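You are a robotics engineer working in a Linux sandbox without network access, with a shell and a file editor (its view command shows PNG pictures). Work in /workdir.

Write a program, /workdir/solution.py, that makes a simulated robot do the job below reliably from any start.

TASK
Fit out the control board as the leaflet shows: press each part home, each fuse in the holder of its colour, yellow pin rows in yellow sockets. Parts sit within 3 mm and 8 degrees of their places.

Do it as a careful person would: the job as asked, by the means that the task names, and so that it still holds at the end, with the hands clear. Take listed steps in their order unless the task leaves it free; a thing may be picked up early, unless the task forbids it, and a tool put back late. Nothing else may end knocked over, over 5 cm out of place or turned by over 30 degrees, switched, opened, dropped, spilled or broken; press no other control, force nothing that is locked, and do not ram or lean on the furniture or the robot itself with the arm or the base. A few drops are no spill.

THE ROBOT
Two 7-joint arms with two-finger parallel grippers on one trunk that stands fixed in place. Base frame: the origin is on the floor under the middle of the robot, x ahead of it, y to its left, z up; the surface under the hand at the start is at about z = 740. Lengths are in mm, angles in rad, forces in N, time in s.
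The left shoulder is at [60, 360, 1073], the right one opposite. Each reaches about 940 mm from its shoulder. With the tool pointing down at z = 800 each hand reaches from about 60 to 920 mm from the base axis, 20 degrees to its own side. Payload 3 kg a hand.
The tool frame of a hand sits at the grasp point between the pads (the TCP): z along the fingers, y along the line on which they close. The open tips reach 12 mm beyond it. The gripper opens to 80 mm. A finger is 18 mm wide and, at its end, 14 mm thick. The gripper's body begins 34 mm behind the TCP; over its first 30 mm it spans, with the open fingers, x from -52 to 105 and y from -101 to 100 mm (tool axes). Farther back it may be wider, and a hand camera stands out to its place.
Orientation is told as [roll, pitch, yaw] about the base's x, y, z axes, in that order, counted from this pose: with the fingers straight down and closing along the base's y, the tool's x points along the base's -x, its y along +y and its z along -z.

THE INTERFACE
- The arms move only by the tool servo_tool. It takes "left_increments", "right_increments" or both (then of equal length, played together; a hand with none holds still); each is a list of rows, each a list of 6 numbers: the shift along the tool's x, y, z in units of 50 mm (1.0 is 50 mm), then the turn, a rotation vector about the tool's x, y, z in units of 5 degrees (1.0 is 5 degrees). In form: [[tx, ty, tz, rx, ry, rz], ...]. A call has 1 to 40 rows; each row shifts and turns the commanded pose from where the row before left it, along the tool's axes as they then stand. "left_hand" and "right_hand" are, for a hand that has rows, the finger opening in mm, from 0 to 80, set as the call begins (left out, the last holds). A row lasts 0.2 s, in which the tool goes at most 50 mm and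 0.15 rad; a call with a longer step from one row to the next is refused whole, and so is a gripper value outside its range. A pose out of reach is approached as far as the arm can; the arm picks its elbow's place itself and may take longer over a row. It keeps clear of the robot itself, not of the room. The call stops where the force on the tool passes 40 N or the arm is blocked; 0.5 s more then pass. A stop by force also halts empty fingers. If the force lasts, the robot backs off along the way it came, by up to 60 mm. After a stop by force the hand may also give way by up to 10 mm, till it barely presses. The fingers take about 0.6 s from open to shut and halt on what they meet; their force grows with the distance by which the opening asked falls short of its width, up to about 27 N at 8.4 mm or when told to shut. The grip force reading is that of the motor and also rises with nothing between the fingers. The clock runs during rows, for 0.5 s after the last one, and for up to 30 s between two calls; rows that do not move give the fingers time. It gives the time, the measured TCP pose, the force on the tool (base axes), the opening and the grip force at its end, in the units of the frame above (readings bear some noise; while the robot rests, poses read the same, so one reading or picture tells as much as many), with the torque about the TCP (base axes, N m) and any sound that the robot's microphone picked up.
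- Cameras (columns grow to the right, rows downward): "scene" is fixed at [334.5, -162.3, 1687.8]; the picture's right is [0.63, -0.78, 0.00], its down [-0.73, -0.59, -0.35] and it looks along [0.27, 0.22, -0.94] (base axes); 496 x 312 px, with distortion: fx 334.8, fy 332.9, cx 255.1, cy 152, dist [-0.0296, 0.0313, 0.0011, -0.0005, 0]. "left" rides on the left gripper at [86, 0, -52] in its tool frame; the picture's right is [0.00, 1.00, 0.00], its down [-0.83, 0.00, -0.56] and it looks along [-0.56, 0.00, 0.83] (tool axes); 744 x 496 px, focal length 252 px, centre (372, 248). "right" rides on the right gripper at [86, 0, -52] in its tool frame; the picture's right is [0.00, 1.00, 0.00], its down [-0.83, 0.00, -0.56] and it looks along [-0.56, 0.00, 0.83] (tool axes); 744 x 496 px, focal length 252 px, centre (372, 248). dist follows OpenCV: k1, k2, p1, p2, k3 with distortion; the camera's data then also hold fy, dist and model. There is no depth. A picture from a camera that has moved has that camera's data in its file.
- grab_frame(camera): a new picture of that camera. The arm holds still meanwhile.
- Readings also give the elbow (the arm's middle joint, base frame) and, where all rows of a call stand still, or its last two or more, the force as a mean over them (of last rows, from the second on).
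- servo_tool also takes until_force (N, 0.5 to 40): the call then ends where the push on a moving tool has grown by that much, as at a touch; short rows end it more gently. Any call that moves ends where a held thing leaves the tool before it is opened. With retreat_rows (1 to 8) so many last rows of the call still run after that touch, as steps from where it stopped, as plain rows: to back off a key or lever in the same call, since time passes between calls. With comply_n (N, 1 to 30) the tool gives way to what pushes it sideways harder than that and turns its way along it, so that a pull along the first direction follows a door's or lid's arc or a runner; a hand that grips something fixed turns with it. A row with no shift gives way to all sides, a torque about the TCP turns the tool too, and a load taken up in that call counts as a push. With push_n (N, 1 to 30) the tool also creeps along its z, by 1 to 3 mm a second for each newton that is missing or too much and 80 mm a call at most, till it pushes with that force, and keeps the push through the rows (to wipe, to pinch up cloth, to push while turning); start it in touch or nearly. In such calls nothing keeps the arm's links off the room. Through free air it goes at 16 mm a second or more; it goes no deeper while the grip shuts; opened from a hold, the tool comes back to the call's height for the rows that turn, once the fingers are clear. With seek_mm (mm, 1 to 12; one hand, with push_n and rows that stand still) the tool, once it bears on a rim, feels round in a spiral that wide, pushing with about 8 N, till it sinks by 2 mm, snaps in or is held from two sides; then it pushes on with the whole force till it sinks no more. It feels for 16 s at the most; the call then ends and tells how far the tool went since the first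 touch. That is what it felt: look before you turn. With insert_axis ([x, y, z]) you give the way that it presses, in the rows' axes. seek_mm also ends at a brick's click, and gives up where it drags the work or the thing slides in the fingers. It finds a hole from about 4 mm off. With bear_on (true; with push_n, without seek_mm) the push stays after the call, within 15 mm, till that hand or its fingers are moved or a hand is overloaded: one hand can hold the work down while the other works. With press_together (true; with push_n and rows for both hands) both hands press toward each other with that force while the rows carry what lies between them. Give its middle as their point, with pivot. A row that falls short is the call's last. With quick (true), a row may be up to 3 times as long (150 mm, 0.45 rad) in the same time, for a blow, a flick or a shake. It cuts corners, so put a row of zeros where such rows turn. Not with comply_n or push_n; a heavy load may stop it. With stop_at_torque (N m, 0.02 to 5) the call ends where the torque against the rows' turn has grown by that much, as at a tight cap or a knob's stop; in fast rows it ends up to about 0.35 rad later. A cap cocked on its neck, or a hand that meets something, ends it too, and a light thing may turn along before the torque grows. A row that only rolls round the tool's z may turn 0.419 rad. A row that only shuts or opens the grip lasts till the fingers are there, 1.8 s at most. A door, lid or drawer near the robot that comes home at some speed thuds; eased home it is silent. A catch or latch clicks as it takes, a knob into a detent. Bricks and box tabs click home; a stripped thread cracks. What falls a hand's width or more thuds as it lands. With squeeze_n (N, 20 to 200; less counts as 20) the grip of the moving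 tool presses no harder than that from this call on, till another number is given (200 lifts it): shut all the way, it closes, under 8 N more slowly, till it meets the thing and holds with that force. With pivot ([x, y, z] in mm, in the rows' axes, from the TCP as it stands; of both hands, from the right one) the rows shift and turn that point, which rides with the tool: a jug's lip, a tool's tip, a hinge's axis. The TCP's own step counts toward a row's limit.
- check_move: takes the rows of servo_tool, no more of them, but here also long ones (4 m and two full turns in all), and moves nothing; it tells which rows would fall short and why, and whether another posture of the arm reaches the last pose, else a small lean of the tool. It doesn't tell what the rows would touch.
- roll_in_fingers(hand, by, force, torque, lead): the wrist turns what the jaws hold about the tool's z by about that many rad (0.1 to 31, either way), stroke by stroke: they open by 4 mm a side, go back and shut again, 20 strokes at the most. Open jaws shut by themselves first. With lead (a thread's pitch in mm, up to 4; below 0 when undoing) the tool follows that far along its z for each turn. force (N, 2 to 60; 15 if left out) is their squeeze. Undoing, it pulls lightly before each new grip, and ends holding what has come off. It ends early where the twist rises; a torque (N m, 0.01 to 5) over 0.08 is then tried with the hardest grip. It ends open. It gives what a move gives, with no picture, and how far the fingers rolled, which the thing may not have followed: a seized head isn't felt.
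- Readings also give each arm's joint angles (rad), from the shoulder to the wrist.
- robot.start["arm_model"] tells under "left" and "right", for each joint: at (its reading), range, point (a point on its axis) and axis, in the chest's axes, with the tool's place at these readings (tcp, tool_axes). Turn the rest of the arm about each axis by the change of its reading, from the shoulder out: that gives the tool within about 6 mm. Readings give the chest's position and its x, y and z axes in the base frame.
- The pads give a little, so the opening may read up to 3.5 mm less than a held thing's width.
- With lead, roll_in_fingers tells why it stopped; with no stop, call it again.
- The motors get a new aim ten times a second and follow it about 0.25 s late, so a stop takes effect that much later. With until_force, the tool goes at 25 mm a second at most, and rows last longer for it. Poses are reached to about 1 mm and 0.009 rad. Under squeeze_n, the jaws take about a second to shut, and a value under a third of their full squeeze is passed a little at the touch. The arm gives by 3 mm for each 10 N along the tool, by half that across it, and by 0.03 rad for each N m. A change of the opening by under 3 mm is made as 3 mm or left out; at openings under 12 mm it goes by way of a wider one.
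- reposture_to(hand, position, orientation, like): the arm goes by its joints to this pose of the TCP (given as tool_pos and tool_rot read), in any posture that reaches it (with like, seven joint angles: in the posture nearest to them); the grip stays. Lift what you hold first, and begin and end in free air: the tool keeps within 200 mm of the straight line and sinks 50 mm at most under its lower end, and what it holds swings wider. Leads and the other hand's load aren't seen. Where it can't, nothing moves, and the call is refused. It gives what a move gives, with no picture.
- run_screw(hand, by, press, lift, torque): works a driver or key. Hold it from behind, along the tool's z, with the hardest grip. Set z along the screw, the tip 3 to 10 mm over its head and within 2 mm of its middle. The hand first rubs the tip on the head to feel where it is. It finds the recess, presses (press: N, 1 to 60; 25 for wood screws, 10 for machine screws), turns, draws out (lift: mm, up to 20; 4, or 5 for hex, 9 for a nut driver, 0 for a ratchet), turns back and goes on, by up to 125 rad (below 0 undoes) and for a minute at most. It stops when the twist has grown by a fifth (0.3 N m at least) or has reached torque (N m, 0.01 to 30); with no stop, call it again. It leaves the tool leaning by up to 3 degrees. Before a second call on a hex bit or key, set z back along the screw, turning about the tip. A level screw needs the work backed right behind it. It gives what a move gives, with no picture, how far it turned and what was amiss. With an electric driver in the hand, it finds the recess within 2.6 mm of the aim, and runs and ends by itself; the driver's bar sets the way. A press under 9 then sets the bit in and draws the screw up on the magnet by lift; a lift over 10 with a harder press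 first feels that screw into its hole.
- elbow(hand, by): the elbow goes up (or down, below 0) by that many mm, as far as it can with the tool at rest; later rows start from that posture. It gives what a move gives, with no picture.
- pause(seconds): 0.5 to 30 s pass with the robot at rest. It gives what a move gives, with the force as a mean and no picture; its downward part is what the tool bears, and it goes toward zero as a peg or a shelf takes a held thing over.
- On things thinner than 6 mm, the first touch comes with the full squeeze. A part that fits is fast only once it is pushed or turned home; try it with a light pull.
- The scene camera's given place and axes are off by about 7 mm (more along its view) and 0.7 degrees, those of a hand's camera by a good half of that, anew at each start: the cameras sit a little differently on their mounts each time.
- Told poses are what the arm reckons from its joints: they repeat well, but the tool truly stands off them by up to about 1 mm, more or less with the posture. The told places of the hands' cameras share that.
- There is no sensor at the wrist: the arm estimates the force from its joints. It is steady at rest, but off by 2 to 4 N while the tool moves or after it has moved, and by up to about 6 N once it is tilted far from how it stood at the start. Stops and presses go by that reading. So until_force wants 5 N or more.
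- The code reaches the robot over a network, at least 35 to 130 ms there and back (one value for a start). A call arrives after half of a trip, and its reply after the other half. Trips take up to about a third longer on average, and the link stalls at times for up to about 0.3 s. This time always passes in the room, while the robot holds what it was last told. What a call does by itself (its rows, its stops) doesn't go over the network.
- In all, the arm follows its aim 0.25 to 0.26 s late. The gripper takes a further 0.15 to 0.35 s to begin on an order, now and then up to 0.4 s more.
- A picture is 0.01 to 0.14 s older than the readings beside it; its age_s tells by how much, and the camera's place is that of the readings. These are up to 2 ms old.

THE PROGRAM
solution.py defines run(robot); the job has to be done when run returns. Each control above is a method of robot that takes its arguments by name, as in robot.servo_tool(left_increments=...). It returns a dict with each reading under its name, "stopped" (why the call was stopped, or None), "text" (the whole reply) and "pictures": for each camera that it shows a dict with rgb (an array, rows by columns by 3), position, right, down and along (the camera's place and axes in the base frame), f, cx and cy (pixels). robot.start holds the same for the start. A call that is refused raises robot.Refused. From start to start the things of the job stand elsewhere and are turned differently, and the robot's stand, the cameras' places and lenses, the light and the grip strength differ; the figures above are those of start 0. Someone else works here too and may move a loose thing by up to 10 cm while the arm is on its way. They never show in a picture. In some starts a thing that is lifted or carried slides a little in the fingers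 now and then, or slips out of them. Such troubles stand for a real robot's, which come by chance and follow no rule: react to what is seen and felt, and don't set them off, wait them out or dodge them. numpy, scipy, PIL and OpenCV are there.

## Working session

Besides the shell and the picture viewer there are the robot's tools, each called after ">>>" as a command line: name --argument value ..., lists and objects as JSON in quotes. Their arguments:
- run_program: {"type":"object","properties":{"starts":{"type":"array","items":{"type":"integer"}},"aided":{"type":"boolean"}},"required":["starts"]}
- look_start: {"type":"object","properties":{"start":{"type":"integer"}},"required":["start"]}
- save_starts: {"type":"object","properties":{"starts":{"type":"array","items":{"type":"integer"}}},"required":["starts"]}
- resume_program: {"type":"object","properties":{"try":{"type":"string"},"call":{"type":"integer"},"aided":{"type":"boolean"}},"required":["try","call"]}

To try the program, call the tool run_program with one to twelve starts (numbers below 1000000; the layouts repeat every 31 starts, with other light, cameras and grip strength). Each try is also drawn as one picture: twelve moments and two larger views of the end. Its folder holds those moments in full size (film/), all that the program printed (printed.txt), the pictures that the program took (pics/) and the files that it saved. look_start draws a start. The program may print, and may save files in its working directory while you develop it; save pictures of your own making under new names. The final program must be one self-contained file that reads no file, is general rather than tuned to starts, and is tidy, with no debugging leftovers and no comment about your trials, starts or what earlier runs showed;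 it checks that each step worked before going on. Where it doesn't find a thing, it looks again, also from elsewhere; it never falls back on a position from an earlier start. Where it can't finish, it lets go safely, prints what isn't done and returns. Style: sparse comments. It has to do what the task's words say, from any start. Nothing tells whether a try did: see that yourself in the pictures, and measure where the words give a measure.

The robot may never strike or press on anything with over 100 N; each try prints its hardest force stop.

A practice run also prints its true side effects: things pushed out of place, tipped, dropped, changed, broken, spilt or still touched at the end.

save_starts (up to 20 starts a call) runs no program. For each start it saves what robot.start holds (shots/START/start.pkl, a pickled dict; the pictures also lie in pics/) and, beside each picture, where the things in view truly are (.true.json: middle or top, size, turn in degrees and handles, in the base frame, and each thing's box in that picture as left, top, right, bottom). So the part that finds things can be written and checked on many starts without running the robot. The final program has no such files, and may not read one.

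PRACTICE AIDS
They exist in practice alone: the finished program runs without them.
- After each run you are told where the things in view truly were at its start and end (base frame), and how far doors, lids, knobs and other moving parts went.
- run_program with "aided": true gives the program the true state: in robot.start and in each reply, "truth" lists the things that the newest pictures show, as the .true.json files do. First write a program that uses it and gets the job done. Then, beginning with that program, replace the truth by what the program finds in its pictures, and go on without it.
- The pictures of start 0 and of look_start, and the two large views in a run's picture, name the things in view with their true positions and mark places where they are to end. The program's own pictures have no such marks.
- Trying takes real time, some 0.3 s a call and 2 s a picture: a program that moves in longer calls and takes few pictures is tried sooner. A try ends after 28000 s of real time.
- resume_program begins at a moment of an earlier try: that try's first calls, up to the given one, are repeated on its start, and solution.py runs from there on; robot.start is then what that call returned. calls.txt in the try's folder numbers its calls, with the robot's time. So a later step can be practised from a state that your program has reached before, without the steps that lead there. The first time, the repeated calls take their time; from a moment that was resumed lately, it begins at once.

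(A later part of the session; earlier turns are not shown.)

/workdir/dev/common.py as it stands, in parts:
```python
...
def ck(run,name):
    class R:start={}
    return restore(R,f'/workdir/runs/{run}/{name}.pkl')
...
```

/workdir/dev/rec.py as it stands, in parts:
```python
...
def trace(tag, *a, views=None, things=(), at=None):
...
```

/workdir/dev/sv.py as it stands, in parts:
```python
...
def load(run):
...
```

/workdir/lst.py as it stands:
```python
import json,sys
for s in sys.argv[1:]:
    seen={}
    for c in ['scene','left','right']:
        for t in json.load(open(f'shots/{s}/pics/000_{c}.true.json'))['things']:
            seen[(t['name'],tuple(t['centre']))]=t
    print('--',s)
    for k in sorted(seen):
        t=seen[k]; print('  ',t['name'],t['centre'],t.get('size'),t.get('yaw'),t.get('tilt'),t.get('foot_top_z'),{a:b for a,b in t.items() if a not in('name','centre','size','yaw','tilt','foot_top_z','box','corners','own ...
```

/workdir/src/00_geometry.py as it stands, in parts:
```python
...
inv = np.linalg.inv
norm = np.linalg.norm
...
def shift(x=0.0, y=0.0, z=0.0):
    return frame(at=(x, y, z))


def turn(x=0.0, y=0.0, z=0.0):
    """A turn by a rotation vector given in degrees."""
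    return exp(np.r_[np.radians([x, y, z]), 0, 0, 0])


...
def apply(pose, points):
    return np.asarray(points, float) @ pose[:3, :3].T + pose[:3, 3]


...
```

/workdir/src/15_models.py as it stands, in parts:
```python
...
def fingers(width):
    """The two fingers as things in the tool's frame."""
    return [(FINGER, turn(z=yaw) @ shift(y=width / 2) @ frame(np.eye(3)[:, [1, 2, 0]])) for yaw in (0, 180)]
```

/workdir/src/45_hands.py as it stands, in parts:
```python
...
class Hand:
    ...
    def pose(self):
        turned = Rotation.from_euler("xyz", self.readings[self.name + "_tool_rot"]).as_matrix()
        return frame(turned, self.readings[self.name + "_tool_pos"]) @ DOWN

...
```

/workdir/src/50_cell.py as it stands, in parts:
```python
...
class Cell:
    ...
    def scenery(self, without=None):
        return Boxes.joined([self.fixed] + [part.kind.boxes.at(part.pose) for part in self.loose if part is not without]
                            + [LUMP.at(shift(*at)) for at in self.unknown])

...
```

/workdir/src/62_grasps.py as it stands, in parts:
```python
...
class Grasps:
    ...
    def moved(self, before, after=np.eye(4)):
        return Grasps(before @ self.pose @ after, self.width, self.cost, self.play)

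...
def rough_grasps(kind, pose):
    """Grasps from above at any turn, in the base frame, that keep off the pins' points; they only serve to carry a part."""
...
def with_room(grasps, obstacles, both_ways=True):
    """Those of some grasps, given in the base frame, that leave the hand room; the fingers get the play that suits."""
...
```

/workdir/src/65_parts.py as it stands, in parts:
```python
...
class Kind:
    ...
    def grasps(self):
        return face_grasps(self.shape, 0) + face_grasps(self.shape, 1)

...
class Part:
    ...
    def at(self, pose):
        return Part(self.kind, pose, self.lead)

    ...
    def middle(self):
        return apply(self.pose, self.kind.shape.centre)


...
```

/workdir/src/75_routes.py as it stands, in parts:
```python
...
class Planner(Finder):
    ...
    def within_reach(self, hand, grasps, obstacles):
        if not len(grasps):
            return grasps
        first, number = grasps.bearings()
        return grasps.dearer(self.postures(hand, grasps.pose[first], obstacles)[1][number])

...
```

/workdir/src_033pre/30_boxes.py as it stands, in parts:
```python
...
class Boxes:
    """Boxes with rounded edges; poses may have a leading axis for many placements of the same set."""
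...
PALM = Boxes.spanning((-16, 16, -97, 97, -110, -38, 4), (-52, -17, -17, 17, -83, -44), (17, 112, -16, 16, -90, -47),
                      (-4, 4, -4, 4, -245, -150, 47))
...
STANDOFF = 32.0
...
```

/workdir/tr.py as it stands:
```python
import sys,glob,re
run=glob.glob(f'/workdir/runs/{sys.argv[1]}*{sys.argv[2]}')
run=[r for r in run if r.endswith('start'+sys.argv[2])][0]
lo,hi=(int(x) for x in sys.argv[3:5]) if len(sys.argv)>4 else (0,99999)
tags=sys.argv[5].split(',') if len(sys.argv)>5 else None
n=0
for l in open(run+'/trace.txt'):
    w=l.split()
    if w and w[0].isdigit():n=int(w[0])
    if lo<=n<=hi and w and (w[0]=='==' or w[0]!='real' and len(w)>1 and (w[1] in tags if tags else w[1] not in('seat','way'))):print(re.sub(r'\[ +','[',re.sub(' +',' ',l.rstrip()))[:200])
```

```bash
cd /workdir && cat dev/common.py && cat dev/t_route.py | head -60 && ls runs/035_start3 | grep -v -E "^(p|v)[0-9]" && python3 lst.py 3
```

```text
import pickle,time,sys,glob,os,re
from multiprocessing import Pool
for _f in sorted(glob.glob('/workdir/src/*.py')):exec(compile(open(_f).read(),_f,'exec'))
np.set_printoptions(precision=2,suppress=True,linewidth=170)
def dg(v):return np.r_[np.degrees(v[:3]),v[3:6]]
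def show(ps,pose,sc=3):
    out=[]
    for p in ps:
        if p.empty:continue
        p.compare(pose)
        if p.area<3:continue
        im=p.image;m=p.miss.reshape(im.shape)
        out.append(cv2.resize(np.clip(np.vstack([im,im-m,128+2*m]),0,255).astype('u1')[...,::-1],None,fx=sc,fy=sc,interpolation=cv2.INTER_CUBIC))
    return hcat(out)
def hcat(out):
    h=max(o.shape[0] for o in out)
    return np.hstack([np.pad(o,((0,h-len(o)),(0,2),(0,0))) for o in out])
def vcat(out):
    h=max(o.shape[1] for o in out)
    return np.vstack([np.pad(o,((0,2),(0,h-o.shape[1]),(0,0))) for o in out])
NAME={'stepper driver':'driver','radio module':'radio','display module':'display','red blade fuse':'red fuse','blue blade fuse':'blue fuse','heater relay':'relay','terminal plug':'plug'}
MODELS='/workdir/src/15_models.py'
def literals(text,a,b):
    i,j=text.index(a),text.index(b)
    return [m for m in re.finditer(r'(?<![\w.])\d+\.\d+',text) if i<=m.start()<j and m.group() not in('2.54','6.35','8.89','16.51')]
def tune(a,b,cost,refit,rounds=5,h=.3,skip=()):
    """tunes the float literals of the models file between the texts a and b"""
    global _one
    text=open(MODELS).read();ms=[m for k,m in enumerate(literals(text,a,b)) if k not in skip];x=np.array([float(m.group()) for m in ms]);x0=x.copy()
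    def made(x):
        t=text
        for m,v in list(zip(ms,x))[::-1]:t=t[:m.start()]+(repr(round(float(v),2)) if v>=0 else '(%r)'%round(float(v),2))+t[m.end():]
        return t
    def _one(k):
        c=[]
        for e in(-h,h):
            y=x.copy();y[k]+=e;exec(made(y),globals());c.append(cost())
        cur=c[0]+c[1]-2*c0
        return np.clip((c[0]-c[1])/2/cur*h,-.6,.6) if cur>0 else .4*np.sign(c[0]-c[1])*(abs(c[0]-c[1])>1e-3*c0)
    for it in range(rounds):
        exec(made(x),globals());refit();c0=cost();print(round(c0),end=' ',flush=True)
        with Pool(2) as pool:x=x+.7*np.array(pool.map(_one,range(len(x))))
    exec(made(x),globals());refit();open(MODELS,'w').write(made(x));print(round(cost()),[(a,round(float(b),2)) for a,b in zip(x0.tolist(),x) if abs(a-b)>.08])
exec(open('/workdir/dev/rec.py').read())
import json
def ck(run,name):
    class R:start={}
    return restore(R,f'/workdir/runs/{run}/{name}.pkl')
def shot(run,n,b,width):
    f=glob.glob(f'/workdir/runs/{run}/pics/{n:03d}_*.png')[0];d=json.load(open(f[:-3]+'json'));h=b.hands['right' in f]
    d['rgb']=cv2.imread(f)[...,::-1];h.readings[h.name+'_gripper_width']=width
    return h.look(d)
def load_v(f):
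    d=pickle.load(open(f,'rb'));vs=[]
    for v in d['views']:
        w=View(v['im'].astype('f4'),v['pose'],v['f'],(372,248),v['blur']);w.tool,w.width=v['tool'],v['width']
        w.things=[(s,w.tool@l) for s,l in fingers(w.width)];vs.append(w)
    if len(vs)>1:vs[1].things+=vs[0].things
    return vs,KINDS[d['kind'][0]],d['poses'][0],d['truth'],d['args']
def run_views(run,b,lo=0,hi=99999):
    """{call: View} of a run's pictures, with the mounts of checkpoint b"""
    fs=sorted(glob.glob(f'/workdir/runs/{run}/pics/*.png'),key=lambda f:int(f.split('/')[-1].split('_')[0]))[3:]
    rd={};out={};k=0
    for l in open(f'/workdir/runs/{run}/log.txt'):
        m=re.match(r'(\w+_(tool_pos|tool_rot|gripper_width)): (.*)',l)
        if m:rd[m[1]]=eval(m[3])
        m=re.match(r"## (\d+) grab_frame \{'camera': '(\w+)'",l)
        if m:
            f=fs[k];k+=1;n=int(m[1]);assert m[2] in f
            if lo<=n<=hi and m[2]!='scene':
                h=b.hands[m[2]=='right'];d=json.load(open(f[:-3]+'json'));d['rgb']=cv2.imread(f)[...,::-1]
                old=dict(h.readings);h.readings.update(rd);out[n]=h.look(d);h.readings.update(old)
    return out
def cks(run):
    return sorted(int(f.split('/ck')[-1][:-4]) for f in glob.glob(f'/workdir/runs/{run}/ck*.pkl'))
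exec(open('/workdir/dev/sv.py').read().replace("globals().get('Finder',Bench)","Planner"))
res=pickle.load(open('dev/poses.pkl','rb'));TR=pickle.load(open('dev/true.pkl','rb'))
def one(r):
    i=RUNS.index(r);b,vs,cl=load(r);b.chart(vs);b.loose=[settled(Part(KINDS[x[0]],x[1]),b.board) for x in (res[i] if 'found' in sys.argv else TR[i])];s=r
    for k,(name,_,_) in enumerate(SEATS):
        t0=time.time();ends={h:b.at_seat(h,KINDS[name].grasps,k,True) for h in b.hands}
        W=sorted([(w,P) for P in b.loose if P.kind.name==name for w in b.routes(P,k,ends)[:1]],key=lambda x:x[0][0])
        P=W[0][1] if W else [P for P in b.loose if P.kind.name==name][0]
        s+=f"\n {k:2} {name:9} {apply(inv(b.board),P.middle).round()} tilt {np.degrees(np.arccos(P.pose[2,2])):3.0f} ends {[round(float(e.cost.min(initial=99)),1) for e in ends.values()]}"
        b.loose.remove(P)
        if W:
            c,h,g=W[0][0];s+=f" {c:4.1f} {h.name[0]} w{g.width:.0f} p{g.play} lean {np.degrees(np.arccos(-(P.pose@g.pose)[2,2])):.0f}"
            G=Grasps(g.pose[None],g.width[None],0);d=b.at_seat(h,G,k);C=couples(G,ends[h.other])
            if len(d):s+=f" direct {d.cost.min():.1f}"
            if C:
                e=ends[h.other];M=b.meetings(h,[inv(g.pose)@e.pose[j] for _,_,j in C],[c for c,_,_ in C])
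                if M:n,T,q,q2=M[0];j=C[n][2];s+=f" pass {C[n][0]:.1f} w{e.width[j]:.0f} ang {np.degrees(np.arccos(g.pose[:3,2]@e.pose[j,:3,2])):.0f} lean {np.degrees(np.arccos(-e.pose[j,2,2])):.0f} z{T[2,3]-740:.0f} st {h.chain.strain(q[None])[0]:.1f} {h.other.chain.strain(q2[None])[0]:.1f}"
                else:s+=' NO MEETING'
        else:s+=' NO PICK'
        s+=f" {time.time()-t0:.0f}s";s=s if not W or W[0][0][0]>18 or 'fuse' in name else s[:s.rindex('\n')];b.seated[k]=P;b.set_board(b.board)
    print(s,flush=True)
with Pool(2) as p:p.map(one,RUNS,1)
calls.txt
ck1153.pkl
ck1235.pkl
ck1286.pkl
ck211.pkl
ck258.pkl
ck313.pkl
ck391.pkl
ck508.pkl
ck541.pkl
ck59.pkl
ck624.pkl
ck703.pkl
ck756.pkl
ck787.pkl
ck841.pkl
ck892.pkl
ck966.pkl
film
film.png
log.txt
pics
printed.txt
solution.py
trace.txt
-- 3
   blue blade fuse [651.0, -192.0, 756.0] [19.0, 5.0, 19.0] 5.0 87 [753.0, 759.0] 
   control board [705.0, 10.0, 765.0] [176.0, 126.0, 23.0] -90.0 0 [754.0, 777.0] 
   control kit board [705.0, 10.0, 753.0] [540.0, 220.0, 26.0] -90.0 0 [740.0, 766.0] 
   display module [805.0, 16.0, 761.0] [37.0, 26.0, 14.0] 80.0 0 [754.0, 768.0] 
   heater relay [598.0, 72.0, 762.0] [23.0, 15.0, 33.0] -149.0 90 [754.0, 769.0] 
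   radio module [775.0, 259.0, 763.0] [21.0, 26.0, 14.0] 173.0 12 [753.0, 772.0] 
   red blade fuse [833.0, -144.0, 742.0] [19.0, 5.0, 19.0] -170.0 87 [739.0, 745.0] 
   stepper driver [713.0, 263.0, 761.0] [15.0, 20.0, 22.0] -44.0 105 [751.0, 771.0] 
   stepper driver [727.0, 223.0, 761.0] [15.0, 20.0, 22.0] -174.0 105 [751.0, 771.0] 
   stepper driver [838.0, 33.0, 750.0] [15.0, 20.0, 22.0] -2.0 105 [737.0, 762.0] 
   stepper driver [855.0, 273.0, 747.0] [15.0, 20.0, 22.0] 59.0 105 [737.0, 757.0] 
   teal t-shirt [692.0, -483.0, 784.0] None None None None {'top_z': 884.0, 'lies_open': 0.12, 'neck': [725.0, -373.0, 745.0]}
   terminal plug [597.0, -110.0, 760.0] [15.0, 12.0, 22.0] 154.0 90 [754.0, 766.0] 
   terminal plug [743.0, -283.0, 746.0] [15.0, 12.0, 22.0] 159.0 90 [740.0, 752.0] 
   terminal plug [765.0, -227.0, 760.0] [15.0, 12.0, 22.0] 135.0 90 [754.0, 766.0] 
```

```bash
cd /workdir && cat > dev/t_why.py <<'E'
exec(open('/workdir/dev/common.py').read())
run,n,name,x,y=sys.argv[1],sys.argv[2],sys.argv[3],float(sys.argv[4]),float(sys.argv[5])
b=ck(run,'ck'+n)
print('foot',b.foot is not None and (b.foot[:3,3].round(),np.degrees(np.arctan2(b.foot[1,0],b.foot[0,0])).round(1)),'board',b.board[:3,3].round())
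print([(p.kind.name,p.middle.round()) for p in b.loose])
print([ (c.poses[:,:3,3].round(),c.sizes.round()) for c in b.clutter])
P=min(b.loose,key=lambda p:norm(p.middle[:2]-(x,y)));print(P.kind.name,P.middle,P.pose)
obs=b.scenery(P)
for nm,G in (('fine',P.kind.grasps.moved(P.pose)),('rough',rough_grasps(P.kind,P.pose))):
    g=G[G.pose[:,2,2]<-.6];gap=g.fingers(1.5).gap(obs,3);g2=g[gap>.1]
    print(nm,len(G),'down',len(g),'fingers',len(g2),'best gap',gap.max(initial=-99))
    if not len(g2):continue
    g2+=g2.moved(np.eye(4),turn(z=180))
    gap=np.minimum(*(PALM.at(g2.pose @ shift(z=-back)).gap(obs, 20) for back in (0, STANDOFF)));print(' palm ok',(gap>5).sum(),gap.max())
    r=with_room(G,obs)
    for h in b.hands:print(' ',h.name,len(b.within_reach(h,r,obs)))
E
export OMP_NUM_THREADS=1; python3 dev/t_why.py 035_start3 391 driver 838 33; python3 dev/t_why.py 035_start3 391 driver 833 -144;python3 dev/t_why.py 035_start3 391 driver 652 -192
```

```text
foot (array([883., 103., 740.]), -91.2) board [705.  10. 766.]
[('plug', array([ 744., -283.,  746.])), ('plug', array([ 766., -227.,  760.])), ('blue fuse', array([ 652., -191.,  757.])), ('red fuse', array([ 834., -144.,  743.])), ('display', array([805.,  16., 761.])), ('driver', array([837.,  34., 750.])), ('radio', array([775., 258., 762.])), ('plug', array([ 619., -202.,  760.])), ('relay', array([597.,  73., 762.]))]
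[(array([[ 718., -524.,  755.]]), array([[145.,  71.,  15.,   0.]])), (array([[ 718., -524.,  810.]]), array([[95., 91., 70.,  0.]]))]
driver [836.83  33.53 749.96] [[  1.     0.    -0.   836.83]
 [  0.    -0.29   0.96  28.88]
 [ -0.    -0.96  -0.29 751.35]
 [  0.     0.     0.     1.  ]]
fine 14654 down 2301 fingers 52 best gap 1.2411648746100628
 palm ok 0 -10.860956850597617
  left 0
  right 0
rough 765 down 765 fingers 8 best gap 1.2272149589889356
 palm ok 0 -9.374981574598706
  left 0
  right 0
foot (array([883., 103., 740.]), -91.2) board [705.  10. 766.]
[('plug', array([ 744., -283.,  746.])), ('plug', array([ 766., -227.,  760.])), ('blue fuse', array([ 652., -191.,  757.])), ('red fuse', array([ 834., -144.,  743.])), ('display', array([805.,  16., 761.])), ('driver', array([837.,  34., 750.])), ('radio', array([775., 258., 762.])), ('plug', array([ 619., -202.,  760.])), ('relay', array([597.,  73., 762.]))]
[(array([[ 718., -524.,  755.]]), array([[145.,  71.,  15.,   0.]])), (array([[ 718., -524.,  810.]]), array([[95., 91., 70.,  0.]]))]
red fuse [ 833.69 -143.89  742.58] [[   0.98    0.     -0.18  834.2 ]
 [   0.18    0.      0.98 -146.65]
 [   0.     -1.      0.    742.58]
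 [   0.      0.      0.      1.  ]]
fine 14365 down 1615 fingers 0 best gap -7.355363841263635
rough 1306 down 1306 fingers 0 best gap -7.434582391681747
foot (array([883., 103., 740.]), -91.2) board [705.  10. 766.]
[('plug', array([ 744., -283.,  746.])), ('plug', array([ 766., -227.,  760.])), ('blue fuse', array([ 652., -191.,  757.])), ('red fuse', array([ 834., -144.,  743.])), ('display', array([805.,  16., 761.])), ('driver', array([837.,  34., 750.])), ('radio', array([775., 258., 762.])), ('plug', array([ 619., -202.,  760.])), ('relay', array([597.,  73., 762.]))]
[(array([[ 718., -524.,  755.]]), array([[145.,  71.,  15.,   0.]])), (array([[ 718., -524.,  810.]]), array([[95., 91., 70.,  0.]]))]
blue fuse [ 652.06 -191.45  756.58] [[   0.99   -0.      0.1   651.77]
 [   0.1     0.     -0.99 -188.66]
 [   0.      1.      0.    756.58]
 [   0.      0.      0.      1.  ]]
fine 14365 down 1615 fingers 0 best gap -1.1372639908969484
rough 1347 down 1347 fingers 0 best gap -2.003349763327546
```

View /workdir/runs/035_start3/film.png

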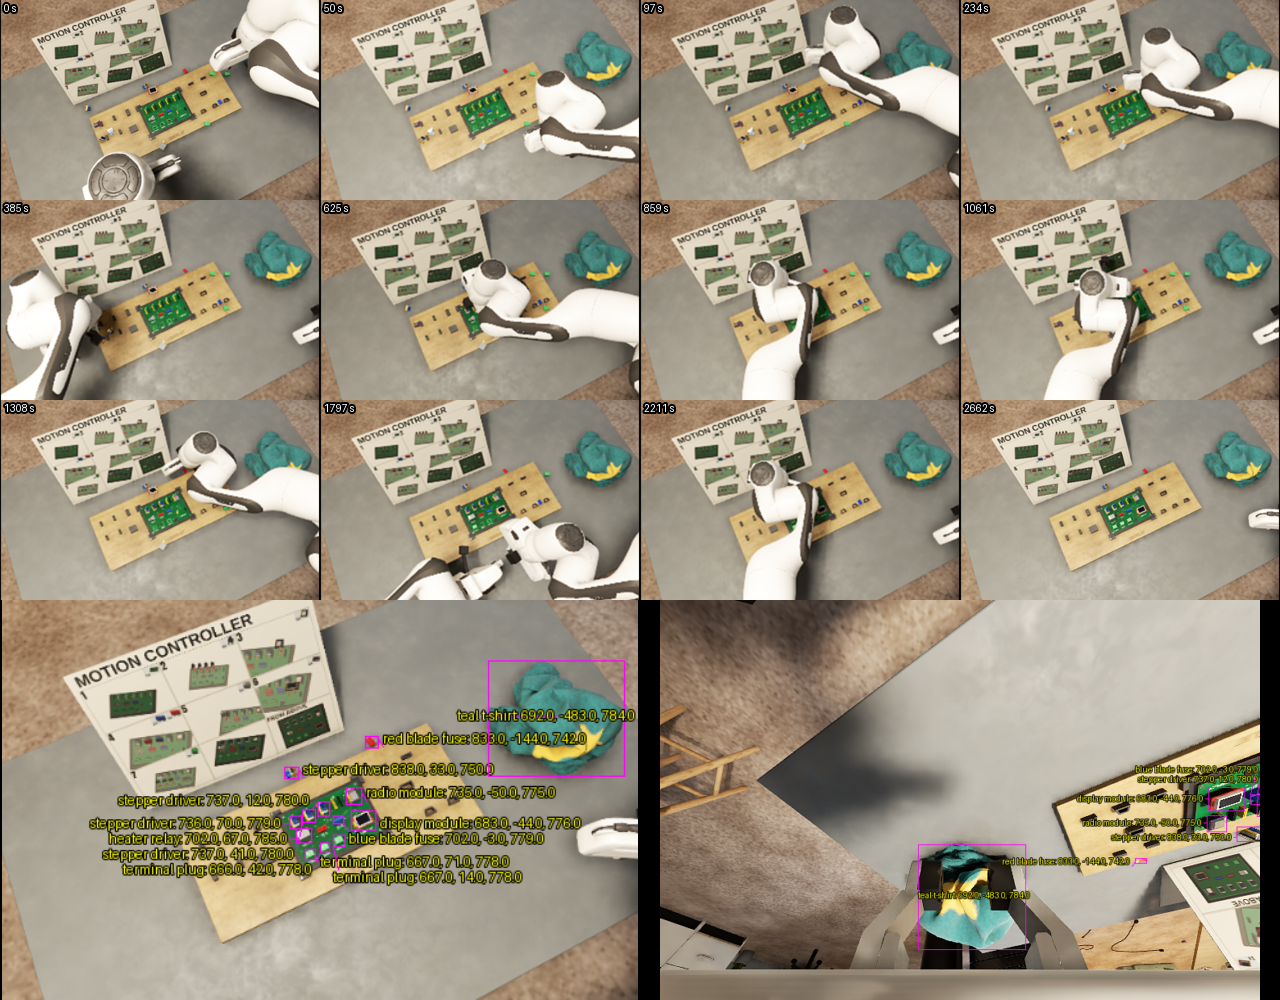

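```bash
cd /workdir && cat >> dev/t_why.py <<'E'
me=P.kind.boxes.at(P.pose)
for i in range(len(obs.poses)):
    o=Boxes(obs.poses[i:i+1],obs.sizes[i:i+1]);g=me.gap(o)
    if g<22:print(i,round(float(g),1),apply(inv(b.board),obs.poses[i,:3,3]).round(),obs.sizes[i].round(1))
print(apply(inv(b.board),P.middle))
E
export OMP_NUM_THREADS=1; python3 dev/t_why.py 035_start3 391 driver 838 33 | tail -6; python3 dev/t_why.py 035_start3 391 driver 833 -144 | tail -6;python3 dev/t_why.py 035_start3 391 driver 652 -192 | tail -8; cat shots/3/pics/*scene.true.json | python3 -c "
import json,sys
for t in json.load(sys.stdin):
    if 'leaf' in t['name'] or 'card' in t['name']:print(t)"
```

```text
95 16.1 [-22. 103.  -5.] [1.1 5.1 1.2 0. ]
96 16.5 [-22. 103.  -2.] [1.  5.1 0.2 0. ]
97 17.2 [-22. 103.  -9.] [0.3 4.1 2.9 0. ]
98 8.4 [ -5. 100.  -3.] [18.2 12.8  0.9  0. ]
99 11.5 [ -5. 100.  -0.] [14.  11.1  2.2  0. ]
[-23.03 131.62 -16.52]
 [   0.      0.      0.      1.  ]]
fine 14365 down 1615 fingers 0 best gap -7.355363841263635
rough 1306 down 1306 fingers 0 best gap -7.434582391681747
0 -0.0 [   0.  140. -113.] [900.  560.   86.9   0. ]
1 6.7 [   0.   -0. -106.] [270.  110.   93.9   0. ]
[154.38 127.66 -23.9 ]
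19 0.4 [180. -59.  -8.] [11.2  6.9  4.1  0. ]
20 6.8 [230. -59.  -8.] [11.2  6.9  4.1  0. ]
113 20.0 [218. -90.  -7.] [7.1 3.1 3.8 0. ]
114 13.1 [209. -86.  -6.] [7.4 5.8 6.7 0. ]
115 14.6 [204. -80.  -6.] [1.9 1.9 0.3 0. ]
116 16.9 [211. -83. -12.] [2.  0.  2.5 0. ]
117 20.7 [201. -86.  -6.] [1.9 1.9 0.3 0. ]
[201.09 -54.2   -9.9 ]Traceback (most recent call last):
  File "<string>", line 4, in <module>
    if 'leaf' in t['name'] or 'card' in t['name']:print(t)
                 ~^^^^^^^^
TypeError: string indices must be integers, not 'str'
```

```bash
cd /workdir && for d in runs/03[2345]_start*; do python3 - $d <<'E'
import sys,re
L=open(sys.argv[1]+'/trace.txt').read().splitlines()
for i,l in enumerate(L):
    w=l.split()
    if len(w)>3 and w[1]=='route' and (w[-1]=='False' or float(w[5] if w[4]=='fuse' else w[4])>40):
        out=[re.sub(' +',' ',x)[:60] for x in L[i+1:i+7] if x.split()[1] in('grip','laid','TROUBLE')]
        print(sys.argv[1][5:],re.sub(' +',' ',l)[:70],'|',' | '.join(out[:3]))
E
done
```

```text
032_start0 1007 route 5 red fuse 55.17 left [491. 190. 756.] 90.07 False | 1014 grip 21.3 22.08 | 1017 laid [-0.09 0.02 -0.26] 0.34
032_start0 1490 route 6 blue fuse 50.4 right [ 539. -143. 756.] 90.0 False | 1496 TROUBLE the blue fuse is no longer at [ 539. -143. 756. | 1512 grip 23.5 25.26
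032_start0 1505 route 6 blue fuse 50.65 right [ 533. -142. 756.] 90.0 False | 1512 grip 23.5 25.26 | 1513 TROUBLE the blue fuse is no longer at [ 533. -143. 801.
032_start10 1306 route 11 plug 43.27 right [ 537. -180. 750.] 29.95 False | 1314 grip 15.2 14.98 | 1315 TROUBLE there is no way to put the part down | 1315 TROUBLE there is no way to put the part down
032_start14 613 route 5 red fuse 45.62 left [745. 118. 757.] 90.0 False | 617 TROUBLE the red fuse is no longer at [745. 118. 757.] | 632 grip 18.1 18.88
032_start14 625 route 5 red fuse 45.73 left [743. 122. 757.] 90.0 False | 632 grip 18.1 18.88 | 636 laid [ 0.79 0.36 -0.54] 0.71
032_start17 313 route 3 driver 52.6 left [850. 188. 747.] 105.15 False | 322 grip 21.7 28.84 | 326 laid [ 0.6 -0.77 -0.68] 0.0 | 536 TROUBLE there is no driver to be had
032_start17 1513 route 6 blue fuse 49.02 left [503. -6. 743.] 90.0 True | 1520 grip 28.1 18.5 | 1522 TROUBLE the blue fuse is no longer at [503. -6. 743.]
032_start17 1530 route 6 blue fuse 60.02 left [502. -6. 743.] 90.0 True | 1537 grip 28.8 18.5 | 1539 TROUBLE the blue fuse is no longer at [502. -6. 743.]
032_start17 1663 route 7 relay 58.9 right [492. -3. 748.] 90.0 True | 1669 TROUBLE the relay is no longer at [492. -3. 748.] | 1686 grip 21.8 22.63
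032_start17 1677 route 7 relay 58.44 right [491. -3. 748.] 90.0 True | 1686 grip 21.8 22.63
032_start17 3084 route 10 plug 49.6 right [529. 2. 749.] 89.01 False | 3092 grip 21.7 23.46 | 3096 laid [ 0.95 -0.22 -1.13] 6.26
032_start3 289 route 2 driver 51.1 left [854. 273. 748.] 105.15 False | 297 grip 26.8 28.79 | 301 laid [-0.03 0.19 -0.87] 0.82
032_start3 355 route 3 driver 53.57 left [836. 34. 750.] 105.59 False | 363 grip 22.4 23.82 | 367 laid [ 0.69 -0.28 -0.02] 0.0
032_start3 450 route 5 red fuse 52.41 right [ 834. -144. 743.] 90.0 False | 459 grip 18.0 21.27 | 463 laid [-0. -0.51 -0.42] 0.0
032_start6 241 route 1 driver 49.89 left [675. 197. 747.] 105.15 False | 250 grip 26.5 28.84 | 254 laid [-0.83 -0.76 -0.53] 0.0
032_start6 310 route 2 driver 50.31 left [752. 226. 747.] 105.15 False | 319 grip 17.6 24.98 | 323 laid [ 0.55 0.08 -0.06] 0.0
032_start6 553 route 2 driver 51.57 left [808. 60. 747.] 105.15 False | 561 grip 38.6 28.77 | 563 TROUBLE the driver is no longer at [808. 60. 747.]
032_start6 570 route 2 driver 55.3 left [809. 56. 747.] 105.15 False | 577 grip 33.9 23.92 | 579 TROUBLE the driver is no longer at [809. 56. 747.]
032_start6 586 route 2 driver 61.83 left [810. 53. 747.] 105.15 False | 595 grip 16.6 22.21 | 599 laid [-0.45 0.23 0.14] 0.0
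032_start6 651 route 2 driver 65.42 left [821. 53. 747.] 105.15 False | 658 grip 39.0 28.8 | 660 TROUBLE the driver is no longer at [821. 53. 747.]
032_start6 667 route 2 driver 69.63 left [821. 48. 747.] 105.15 False | 675 grip 34.3 23.73 | 677 TROUBLE the driver is no longer at [821. 48. 747.]
032_start6 677 route 4 radio 52.11 right [813. -99. 746.] 180.0 False | 684 TROUBLE the radio is no longer at [813. -99. 746.] | 696 TROUBLE the radio is no longer at [813. -99. 746.]
032_start6 692 route 4 radio 52.11 right [813. -99. 746.] 180.0 False | 696 TROUBLE the radio is no longer at [813. -99. 746.] | 708 TROUBLE the radio is no longer at [813. -99. 746.]
032_start6 704 route 4 radio 52.02 right [813. -99. 746.] 180.0 False | 708 TROUBLE the radio is no longer at [813. -99. 746.] | 720 TROUBLE the radio is no longer at [813. -99. 746.]
032_start6 716 route 4 radio 52.02 right [813. -99. 746.] 180.0 False | 720 TROUBLE the radio is no longer at [813. -99. 746.] | 732 TROUBLE the radio is no longer at [813. -99. 746.]
032_start6 728 route 4 radio 52.07 right [813. -99. 746.] 180.0 False | 732 TROUBLE the radio is no longer at [813. -99. 746.] | 744 TROUBLE the radio is no longer at [813. -99. 746.]
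032_start6 740 route 4 radio 52.01 right [813. -99. 746.] 180.0 False | 744 TROUBLE the radio is no longer at [813. -99. 746.]
032_start6 1008 route 5 red fuse 49.26 left [369. 12. 742.] 90.0 True | 1016 grip 28.4 18.5 | 1018 TROUBLE the red fuse is no longer at [369. 12. 742.]
032_start6 1262 route 6 blue fuse 49.42 left [429. -7. 742.] 90.0 True | 1269 grip 29.0 18.5 | 1271 TROUBLE the blue fuse is no longer at [429. -7. 742.]
032_start7 379 route 3 driver 46.86 left [866. 61. 749.] 105.59 False | 387 grip 14.8 15.5 | 391 laid [ 0.4 0.63 -0.28] 0.0
032_start7 448 route 4 radio 49.68 left [922. 277. 746.] 0.0 False | 456 grip 20.3 20.54 | 461 laid [ 0.98 0.32 -0.44] 0.02
032_start7 502 route 5 red fuse 51.78 left [831. 224. 742.] 90.0 False | 510 grip 11.4 23.2 | 514 laid [-0.14 0.27 -0.08] 0.0
035_start0 914 route 5 red fuse 51.89 right [723. -58. 741.] 88.05 False | 921 grip 18.6 21.18 | 927 laid [-0.2 -0.16 6.36] 2.43
035_start1 467 route 5 red fuse 46.77 right [682. -55. 756.] 90.0 False | 476 grip 26.4 18.92 | 478 TROUBLE the red fuse is not to be had at [682. -55. 756.
035_start1 488 route 5 red fuse 53.62 left [678. -55. 756.] 90.0 False | 495 grip 18.3 22.39 | 501 laid [-0.32 0.3 -0.79] 1.88
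035_start1 983 route 11 plug 44.08 right [ 524. -203. 759.] 88.05 False | 992 grip 14.4 14.78 | 996 laid [ 0.07 -0.36 0.23] 2.36
035_start11 350 route 2 driver 53.43 left [747. 78. 747.] 106.08 False | 359 grip 19.3 20.76 | 365 laid [-0.06 -0.16 -0.39] 3.46
035_start11 427 route 3 driver 54.76 left [761. 14. 747.] 106.08 False | 436 grip 12.8 19.7 | 442 laid [ 0.23 -0.34 -0.08] 2.96
035_start17 437 route 3 driver 55.24 left [850. 189. 747.] 106.08 False | 446 grip 12.7 19.7 | 452 laid [ 0.35 -0.08 -0.36] 2.96
035_start2 622 route 7 relay 52.7 right [ 725. -274. 747.] 90.0 False | 631 grip 22.8 24.92 | 637 laid [ 0.58 -0.19 -0.03] 3.16
035_start3 314 route 2 driver 55.93 left [855. 273. 747.] 106.08 False | 324 grip 13.0 20.07 | 331 laid [ 0.2 0.22 -0.29] 3.46
035_start4 1516 route 4 radio 56.79 left [862. 13. 746.] 180.0 False | 1525 grip 29.2 28.51 | 1533 laid [0.37 0.09 0.37] 2.0
035_start4 1683 route 5 red fuse 52.63 right [ 838. -163. 742.] 90.0 False | 1690 grip 18.0 22.39 | 1697 laid [0.43 0.77 0.05] 1.09
035_start6 259 route 1 driver 52.8 left [751. 226. 747.] 106.08 False | 269 grip 19.5 20.89 | 272 TROUBLE the driver slipped out at [695. 153. 808.]
035_start6 340 route 2 driver 55.89 left [808. 60. 747.] 106.08 False | 349 grip 0.0 21.65 | 351 TROUBLE the driver is not to be had at [808. 60. 747.]
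035_start6 549 route 4 radio 52.35 right [ 813. -100. 746.] 180.0 False | 555 TROUBLE the radio is not to be had at [ 813. -100. 746.]
035_start6 563 route 4 radio 52.02 right [813. -99. 746.] 180.0 False | 570 grip 24.9 28.89 | 576 laid [ 0.33 0.12 -0.24] 1.5
035_start6 1171 route 11 plug 49.68 right [ 723. -374. 746.] 88.05 False | 1179 grip 23.9 25.65 | 1186 laid [ 0.74 -0.32 -0.34] 2.35
035_start8 1190 route 11 plug 43.52 left [380. 273. 746.] 88.05 False | 1197 grip 14.1 14.78 | 1203 laid [0.13 0.05 0.06] 2.48Traceback (most recent call last):
  File "<stdin>", line 2, in <module>
FileNotFoundError: [Errno 2] No such file or directory: 'runs/033_start2/trace.txt'
```

```bash
cd /workdir && cat drops.py; python3 drops.py 035 | cut -c1-220
```

```text
import sys,re,glob,json,numpy as np
for d in sorted(glob.glob(f'/workdir/runs/{sys.argv[1]}_*')):
    calls=re.split(r'^## ',open(d+'/log.txt').read(),flags=re.M)[1:];pos={}
    out=[]
    for c in calls:
        head=c.split('\n')[0];old=dict(pos)
        for h,p in re.findall(r'^(left|right)_tool_pos: (.*)$',c,flags=re.M):pos[h]=np.round(eval(p)).astype(int).tolist()
        if re.search(r'left the|leaves the|slipp|lost',c):
            h='left' if "'left" in head else 'right';m=re.search(r"'position': (\[.*?\])",head)
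            out.append(f"{head.split()[0]} {head.split()[1][:5]} {h[0]} {old.get(h)}->{pos[h]} {'thud' if 'thud' in c else ''}")
    print(d[-7:],len(calls),*out,sep='\n   ')
_start0
   1900
   246 repos l [437, 118, 855]->[474, 170, 880] thud
   489 repos l [575, 77, 836]->[629, 67, 833] 
_start1
   1077
start11
   1013
   512 servo l [642, 81, 779]->[641, 80, 814] 
   536 servo l [642, 81, 779]->[642, 81, 814] 
start17
   1154
   370 repos r [516, -26, 814]->[505, -45, 829] 
   679 repos l [574, 40, 830]->[566, 38, 827] 
_start2
   886
_start3
   1289
_start4
   1900
   236 repos l [470, 73, 833]->[475, 93, 797] 
   336 repos r [478, -53, 843]->[489, -26, 858] thud
   431 repos l [492, 35, 846]->[461, 49, 844] thud
_start6
   1819
   272 repos l [763, 220, 840]->[700, 148, 817] 
_start8
   1261
   683 servo r [490, 80, 850]->[490, 80, 850] thud
   1161 servo r [490, 80, 850]->[490, 80, 850] thud
_start9
   1017
   309 repos r [500, 68, 834]->[489, 34, 833] 
   701 servo l [636, 112, 781]->[636, 112, 814] 
   728 repos l [474, 40, 830]->[401, -45, 841] 
   754 repos r [474, -40, 880]->[427, -49, 863] 
```

```bash
cd /workdir && python3 tr.py 035 4 200 520 | cut -c1-150; sed -n '/^## 431 /,/^## 432 /p' runs/035_start4/log.txt | cut -c1-250 | head -24
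```

```text
203 inspect [614. -297. 760.] relay 0.73 1000.0 | true [-0.5 0.4 0.5] 0.0
surveyed 203 12
203 route 0 driver 14.32 left [788. 168. 761.] 106.08 True
209 hover [-0.57 -0.08 -0.07] 0.11 False | true [-0.4 1.1 -0.3] -2.0
209 TROUBLE the driver is not to be had at [788. 168. 761.]
216 inspect [788. 168. 760.] driver 1.66 1000.0 | true [-0.1 0.1 -0.3] -1.1
216 route 0 driver 14.21 left [788. 169. 761.] 106.08 True
221 hover [-0.02 -0.19 -0.08] 0.22 False | true [-0.3 0.3 -0.2] -2.4
223 down [-0.17 -0.16 0. 0.6 0.07 1.32] 2.5 [-1.1 -0.8 2.5]
224 grip 19.8 20.32
233 gauge left [0.6 0.04 0.45] [0.16 -0.76 0.86] 0.24 1000.0 | true [-0.2 -0.2 0.6] -0.6
236 !! reposture_to stopped (left hand): the held thing left the tool; the commanded pose is now the measured one []
236 TROUBLE the driver slipped out at [483. 88. 793.]
250 inspect [427. 60. 746.] driver 1.97 1000.0 | true [-0.2 -0.3 0.6] -1.6
250 route 0 driver 11.82 right [420. 60. 750.] 106.61 True
255 hover [0.51 0.43 0.1 ] 0.65 True | true [-0.3 -0.3 0.2] 0.8
257 down [-0.16 0.29 0.15 -0.34 -0.47 0.08] 0.0 [-2.2 -1. -0.2]
258 grip 15.2 15.33
266 gauge right [-0.38 -0.07 -0.74] [0.27 1.68 1.38] 0.29 1000.0 | true [0.3 -0.9 -0.5] 1.2
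274 spot [0.55 0.16 0.22] grasp [0. 0. 21.86] [0. 0. -1.] 8.8 5.0 6.04 | true [0.8 0.6 0.5] -0.2
277 taken [-0.18 0.3 0.08 -0.4 0.52 0.35] 8.0 [-4.6 -0.3 0.3] [1.7 0.3 -2.2]
285 gauge left [-0.07 0. 0.2 ] [1.13 -0.06 -0.33] 1.2 1000.0 | true [-0.3 -0.8 1.3] -0.2
292 check [-0.19 -0.04 0.03] [-0.15 0.23 0.01] -1.0 [0.34 0.35 21.71] | true [-0.1 0.8 1.4] 0.6
292 board [-0.03 0.08 0.13 0.15 0.42 -0.6 ] [0.87]
296 push (0, 0) [-0.07 -0.12 8.3 ] [0.13 0.28 5.8 ] [-0.1 -0.69 0.49] [2.5 -1.9 26.3] True 8.0
== 0 driver True False [([-0.5, 0.5, 1.4], -90.0, 1)] ck 298
299 route 1 driver 15.35 right [788. -39. 761.] 106.08 True
305 hover [-0.02 -0.01 -0.01] 0.17 False | true [0.3 -0.5 0.4] -0.6
305 TROUBLE the driver is not to be had at [788. -39. 761.]
314 inspect [788. -39. 760.] driver 0.8 1000.0 | true [-0.6 -0.1 -0.3] -1.1
314 route 1 driver 15.17 right [787. -40. 761.] 106.08 True
320 hover [0.22 -0.18 0.08] 0.3 True | true [0.2 -0.9 0.1] -0.7
322 down [-0.01 0.13 0.08 -0.03 0.32 1.26] 2.5 [-1.4 1. 3. ]
323 grip 19.8 20.32
333 gauge right [-0.27 -0. 0.4 ] [0.08 -0.45 -0.12] 0.76 1000.0 | true [-0.1 -1.5 -0.4] -0.0
336 !! reposture_to stopped (right hand): the held thing left the tool; the commanded pose is now the measured one ['heard: thud']
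336 TROUBLE the driver slipped out at [492. -21. 848.]
351 inspect [567. -15. 746.] driver 1.46 1000.0 | true [0.2 0.5 0.2] -1.1
351 route 1 driver 17.36 left [739. 177. 761.] 106.08 True
355 hover [1.23 0.05 -0.01] 0.37 True | true [0.5 -0.2 1.5] -1.2
357 down [-0.21 -0.09 0.1 -0.21 0.81 0.1 ] 0.0 [-1.2 1.4 1.4]
358 grip 19.5 20.32
366 gauge left [-0.03 0.16 0.57] [-173.14 1.69 -48.41] 0.71 1000.0 | true [-0.6 -0.3 1.7] 0.7
375 spot [-0.25 0.1 -0.02] grasp [-4.14 0. 20.31] [0.26 -0. -0.97] 13.86 5.0 10.0 | true [-0.7 -0.5 1.2] 0.3
378 taken [0.01 -0.12 -0.18 0.3 0.24 0.64] 13.0 [1.9 -1.8 -1.4] [-1.9 0.1 1.2]
388 gauge right [0.22 0.19 -0.71] [-0.56 -0.74 0.41] 0.84 1000.0 | true [0.6 -1.2 -0.5] 0.4
394 check [0.24 0.01 0.32] [0.33 0.89 0.01] -0.96 [-3.9 0.05 18.98] | true [-0. -0.3 -0.1] 0.1
394 board [0.1 0.16 -0.1 -0.59 -0.01 0.52] [0.51]
402 push (0, 0) [0.45 -0.55 8.43] [0.57 0.84 5.02] [-0.12 0.15 -0.4 ] [4. 1.1 26.6] True 13.0
== 1 driver True False [([0.3, 0.4, 1.4], -89.0, 0)] ck 404
405 route 2 driver 16.98 left [571. -11. 747.] 106.08 True
410 hover [-0.01 -0.27 0.05] 0.63 True | true [-0.4 0. -0.6] -1.9
412 down [0.05 -0.03 0.08 -0.06 0.43 -0.24] 0.0 [-1.9 0.5 0.7]
413 grip 20.0 20.32
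421 gauge left [1.06 0.01 0.21] [-0.06 -2.77 0.02] 0.62 1000.0 | true [-0.2 -0.1 0.3] 0.2
429 spot [-1.6 0.14 0.31] grasp [0. 0. 22.86] [0. 0. -1.] 8.8 2.5 9.7 | true [-1.6 -0.1 -0.1] 0.6
431 !! reposture_to stopped (left hand): the held thing left the tool; the commanded pose is now the measured one ['heard: thud']
431 TROUBLE the driver slipped out at [466. 41. 847.]
432 !! reposture_to None ['heard: thud, thud']
452 inspect [312. 103. 746.] relay 0.2 17.97
458 inspect [313. 60. 746.] relay 0.11 285.47
465 inspect [300. 108. 746.] None 0 None
482 inspect [299. 146. 746.] relay 0.31 351.82
497 inspect [301. 51. 746.] relay 0.24 326.02
513 inspect [303. 185. 746.] relay 0.29 147.6
## 431 reposture_to {'hand': 'left', 'position': [463.97, 70.3, 841.24], 'orientation': [1.41, 0.86, -2.73], 'like': [0.03, 0.46, 0.32, 2.6, 2.41, 1.3, 0.66]}
t: 861.1
left_tool_pos: [460.6, 49.0, 844.4]
left_tool_rot: [1.197, 1.08, 3.14]
left_contact_force: [-3.4, 0.6, 1.2]
left_torque: [0.25, 0.01, 0.08]
left_gripper_width: 0.0
left_grasp_force: 28.4
left_joint angles: [-0.017, 0.457, 0.384, 2.522, 2.201, 1.15, 0.517]
left_elbow: [269.2, 333.1, 1322.8]
right_tool_pos: [530.6, -50.0, 876.7]
right_tool_rot: [0.893, 0.368, 0.002]
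right_contact_force: [2.2, 1.2, -0.3]
right_torque: [-0.06, 0.3, 0.13]
right_gripper_width: 14.0
right_grasp_force: 0.2
right_joint angles: [-0.248, 0.508, 0.648, 2.168, 1.004, 0.796, -0.309]
right_elbow: [276.9, -363.1, 1317.1]
chest position: [-0.3, 0.5, 1073.3]
chest axes: [[1.0, 0.0001, 0.0002], [-0.0001, 1.0, -0.0003], [-0.0002, 0.0003, 1.0]]
heard: thud
stopped (left hand): the held thing left the tool; the commanded pose is now the measured one
## 432 reposture_to {'hand': 'right', 'position': [420.0, -340.0, 970.0], 'orientation': [0.0, 0.0, 0.0], 'like': [-0.62, -0.54, 0.72, 2.77, 0.47, 0.85, -0.29]}
```

```bash
cd /workdir && python3 tr.py 035 0 470 720 | cut -c1-150
```

```text
473 spot [0.47 0.04 -0.02] grasp [0. 0. 24.86] [0. -0. -1.] 13.86 5.0 8.28 | true [0.2 -0.6 0.7] -2.8
476 taken [0.05 0.18 0.04 0.44 -0.06 0.14] 13.0 [-2.7 0.8 1.1] [0.5 -0.8 -0.5]
484 gauge left [-0.91 0.58 1.15] [-0.14 2.64 -0.88] 1.61 1000.0 | true [-0.7 -0.5 -0.5] -0.6
489 !! reposture_to stopped (left hand): the held thing left the tool; the commanded pose is now the measured one []
489 TROUBLE the driver slipped out at [629. 64. 812.]
504 inspect [621. 79. 772.] blue fuse 0.11 1000.0 | true [4. -2.4 -0.9] 13.1
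512 inspect [582. 127. 772.] None 0 None
521 inspect [567. -1. 772.] None 0 None
527 inspect [616. 50. 772.] None 0 None
533 inspect [562. 20. 772.] None 0 None
540 inspect [628. 77. 772.] driver 0.98 1000.0 | true [1.8 0.7 -0.8] -0.4
540 route 2 driver 21.34 left [732. 238. 750.] 106.61 True
545 hover [0.61 0.52 0.02] 0.89 True | true [-0.1 -0.3 0.4] -0.7
547 down [-0.09 -0.13 0.26 0.1 0.43 1.34] 2.5 [0.3 -0.9 1.3]
548 grip 14.9 15.33
557 gauge left [-0.2 0.08 -0.31] [-0.24 -0.32 1.3 ] 0.23 1000.0 | true [-0.4 0.2 -0.1] 0.3
563 spot [0.72 0.39 -0.17] grasp [9.3 0. 24.11] [-0.26 -0. -0.97] 13.86 5.0 12.01 | true [0.3 -0.6 0.7] 0.2
566 taken [-0.06 -0.09 0.2 -0.07 0.47 0.25] 13.0 [-0.2 -0.2 -0.3] [-1.8 -0.9 -0.7]
575 gauge right [-0.24 -0. 0.52] [1.67 -0.31 0.29] 1.05 1000.0 | true [-0.6 -0.4 1. ] -0.2
576 TROUBLE the part cannot be brought to its seat
579 laid [0.3 0.46 -0.41] 4.71
589 inspect [439. 10. 746.] driver 1.62 1000.0 | true [-0.3 -0.2 0.3] 0.0
589 route 2 driver 10.87 right [440. 10. 751.] 0.0 True
593 hover [0.15 -0.71 -0.25] 0.85 True | true [-0.1 0. 0.8] -0.8
595 down [-0.13 -0.26 -0.17 -0.03 0.12 -0.07] 0.0 [-1.1 -1. 1. ]
596 grip 13.2 13.86
603 gauge right [-0.22 0.36 0.16] [-0.6 -0.12 0.07] 0.8 1000.0 | true [-0.2 -0.2 0.5] -0.3
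604 TROUBLE the part cannot be brought to its seat
607 laid [0.42 0.25 -0.66] 4.54
616 inspect [439. 10. 746.] driver 0.99 1000.0 | true [-0.3 0.1 0.3] 0.0
616 route 2 driver 10.29 right [440. 10. 751.] 0.0 True
620 hover [-0.29 -0.95 -0.33] 0.15 False | true [0.2 0.3 1.2] -0.5
622 down [-0.29 -0.06 -0.05 -0.08 0.16 0. ] 0.0 [-1.1 -0.8 0.4]
623 grip 13.2 13.86
630 gauge right [0.16 0.31 0.35] [0.44 0.19 0.29] 0.76 1000.0 | true [-0.3 0.5 0.9] 0.1
631 TROUBLE the part cannot be brought to its seat
634 laid [1.15 -0.7 -0.61] 4.54
643 inspect [439. 10. 746.] driver 1.25 1000.0 | true [-0.1 0. 0.6] -0.0
643 route 2 driver 10.34 right [441. 9. 751.] 0.0 True
647 hover [-0.48 -0.99 -0.34] 0.3 False | true [0.2 -0.4 1.2] -0.9
649 down [-0.17 -0.4 -0.31 0.1 -0.02 0.4 ] 0.0 [-1.2 -0.5 1.2]
650 grip 13.2 13.86
657 gauge right [0.55 0.25 0.46] [0.18 0.62 0.6 ] 0.78 1000.0 | true [-0.5 -0.7 1.2] -0.3
658 TROUBLE the part cannot be brought to its seat
661 laid [-0.46 0.23 -0.46] 4.54
671 inspect [439. 10. 746.] driver 1.36 1000.0 | true [-0.6 0.1 -0.3] 0.0
671 route 2 driver 10.71 right [440. 10. 751.] 0.0 True
675 hover [-0.42 -0.83 -0.32] 0.42 True | true [0.6 -0. 1.6] -0.7
677 down [0.26 0.04 -0.03 -0.02 -0.09 -0.39] 0.0 [-2. 0.1 0.7]
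678 grip 13.2 13.86
685 gauge right [-0.74 0.46 0.07] [-0.34 0.33 0.67] 0.81 1000.0 | true [-0. -0.6 1. ] -0.4
686 TROUBLE the part cannot be brought to its seat
689 laid [-0.04 0.55 -0.7 ] 4.54
698 inspect [439. 10. 746.] driver 1.31 1000.0 | true [-0.1 -0.2 0.7] 0.0
698 route 2 driver 10.29 right [439. 10. 751.] 0.0 True
702 hover [-0.09 -0.82 -0.31] 0.54 True | true [0.1 -0.3 1.1] -0.6
704 down [0.2 -0.01 0.07 0.35 0.37 0.24] 0.0 [-1.5 -0.7 0.7]
705 grip 13.2 13.86
712 gauge right [-0.39 0.22 0.38] [-0.76 0.23 1.32] 0.84 1000.0 | true [-0.6 -0.1 0.6] -0.5
713 TROUBLE the part cannot be brought to its seat
716 laid [0.1 0.35 -0.6 ] 4.54
```

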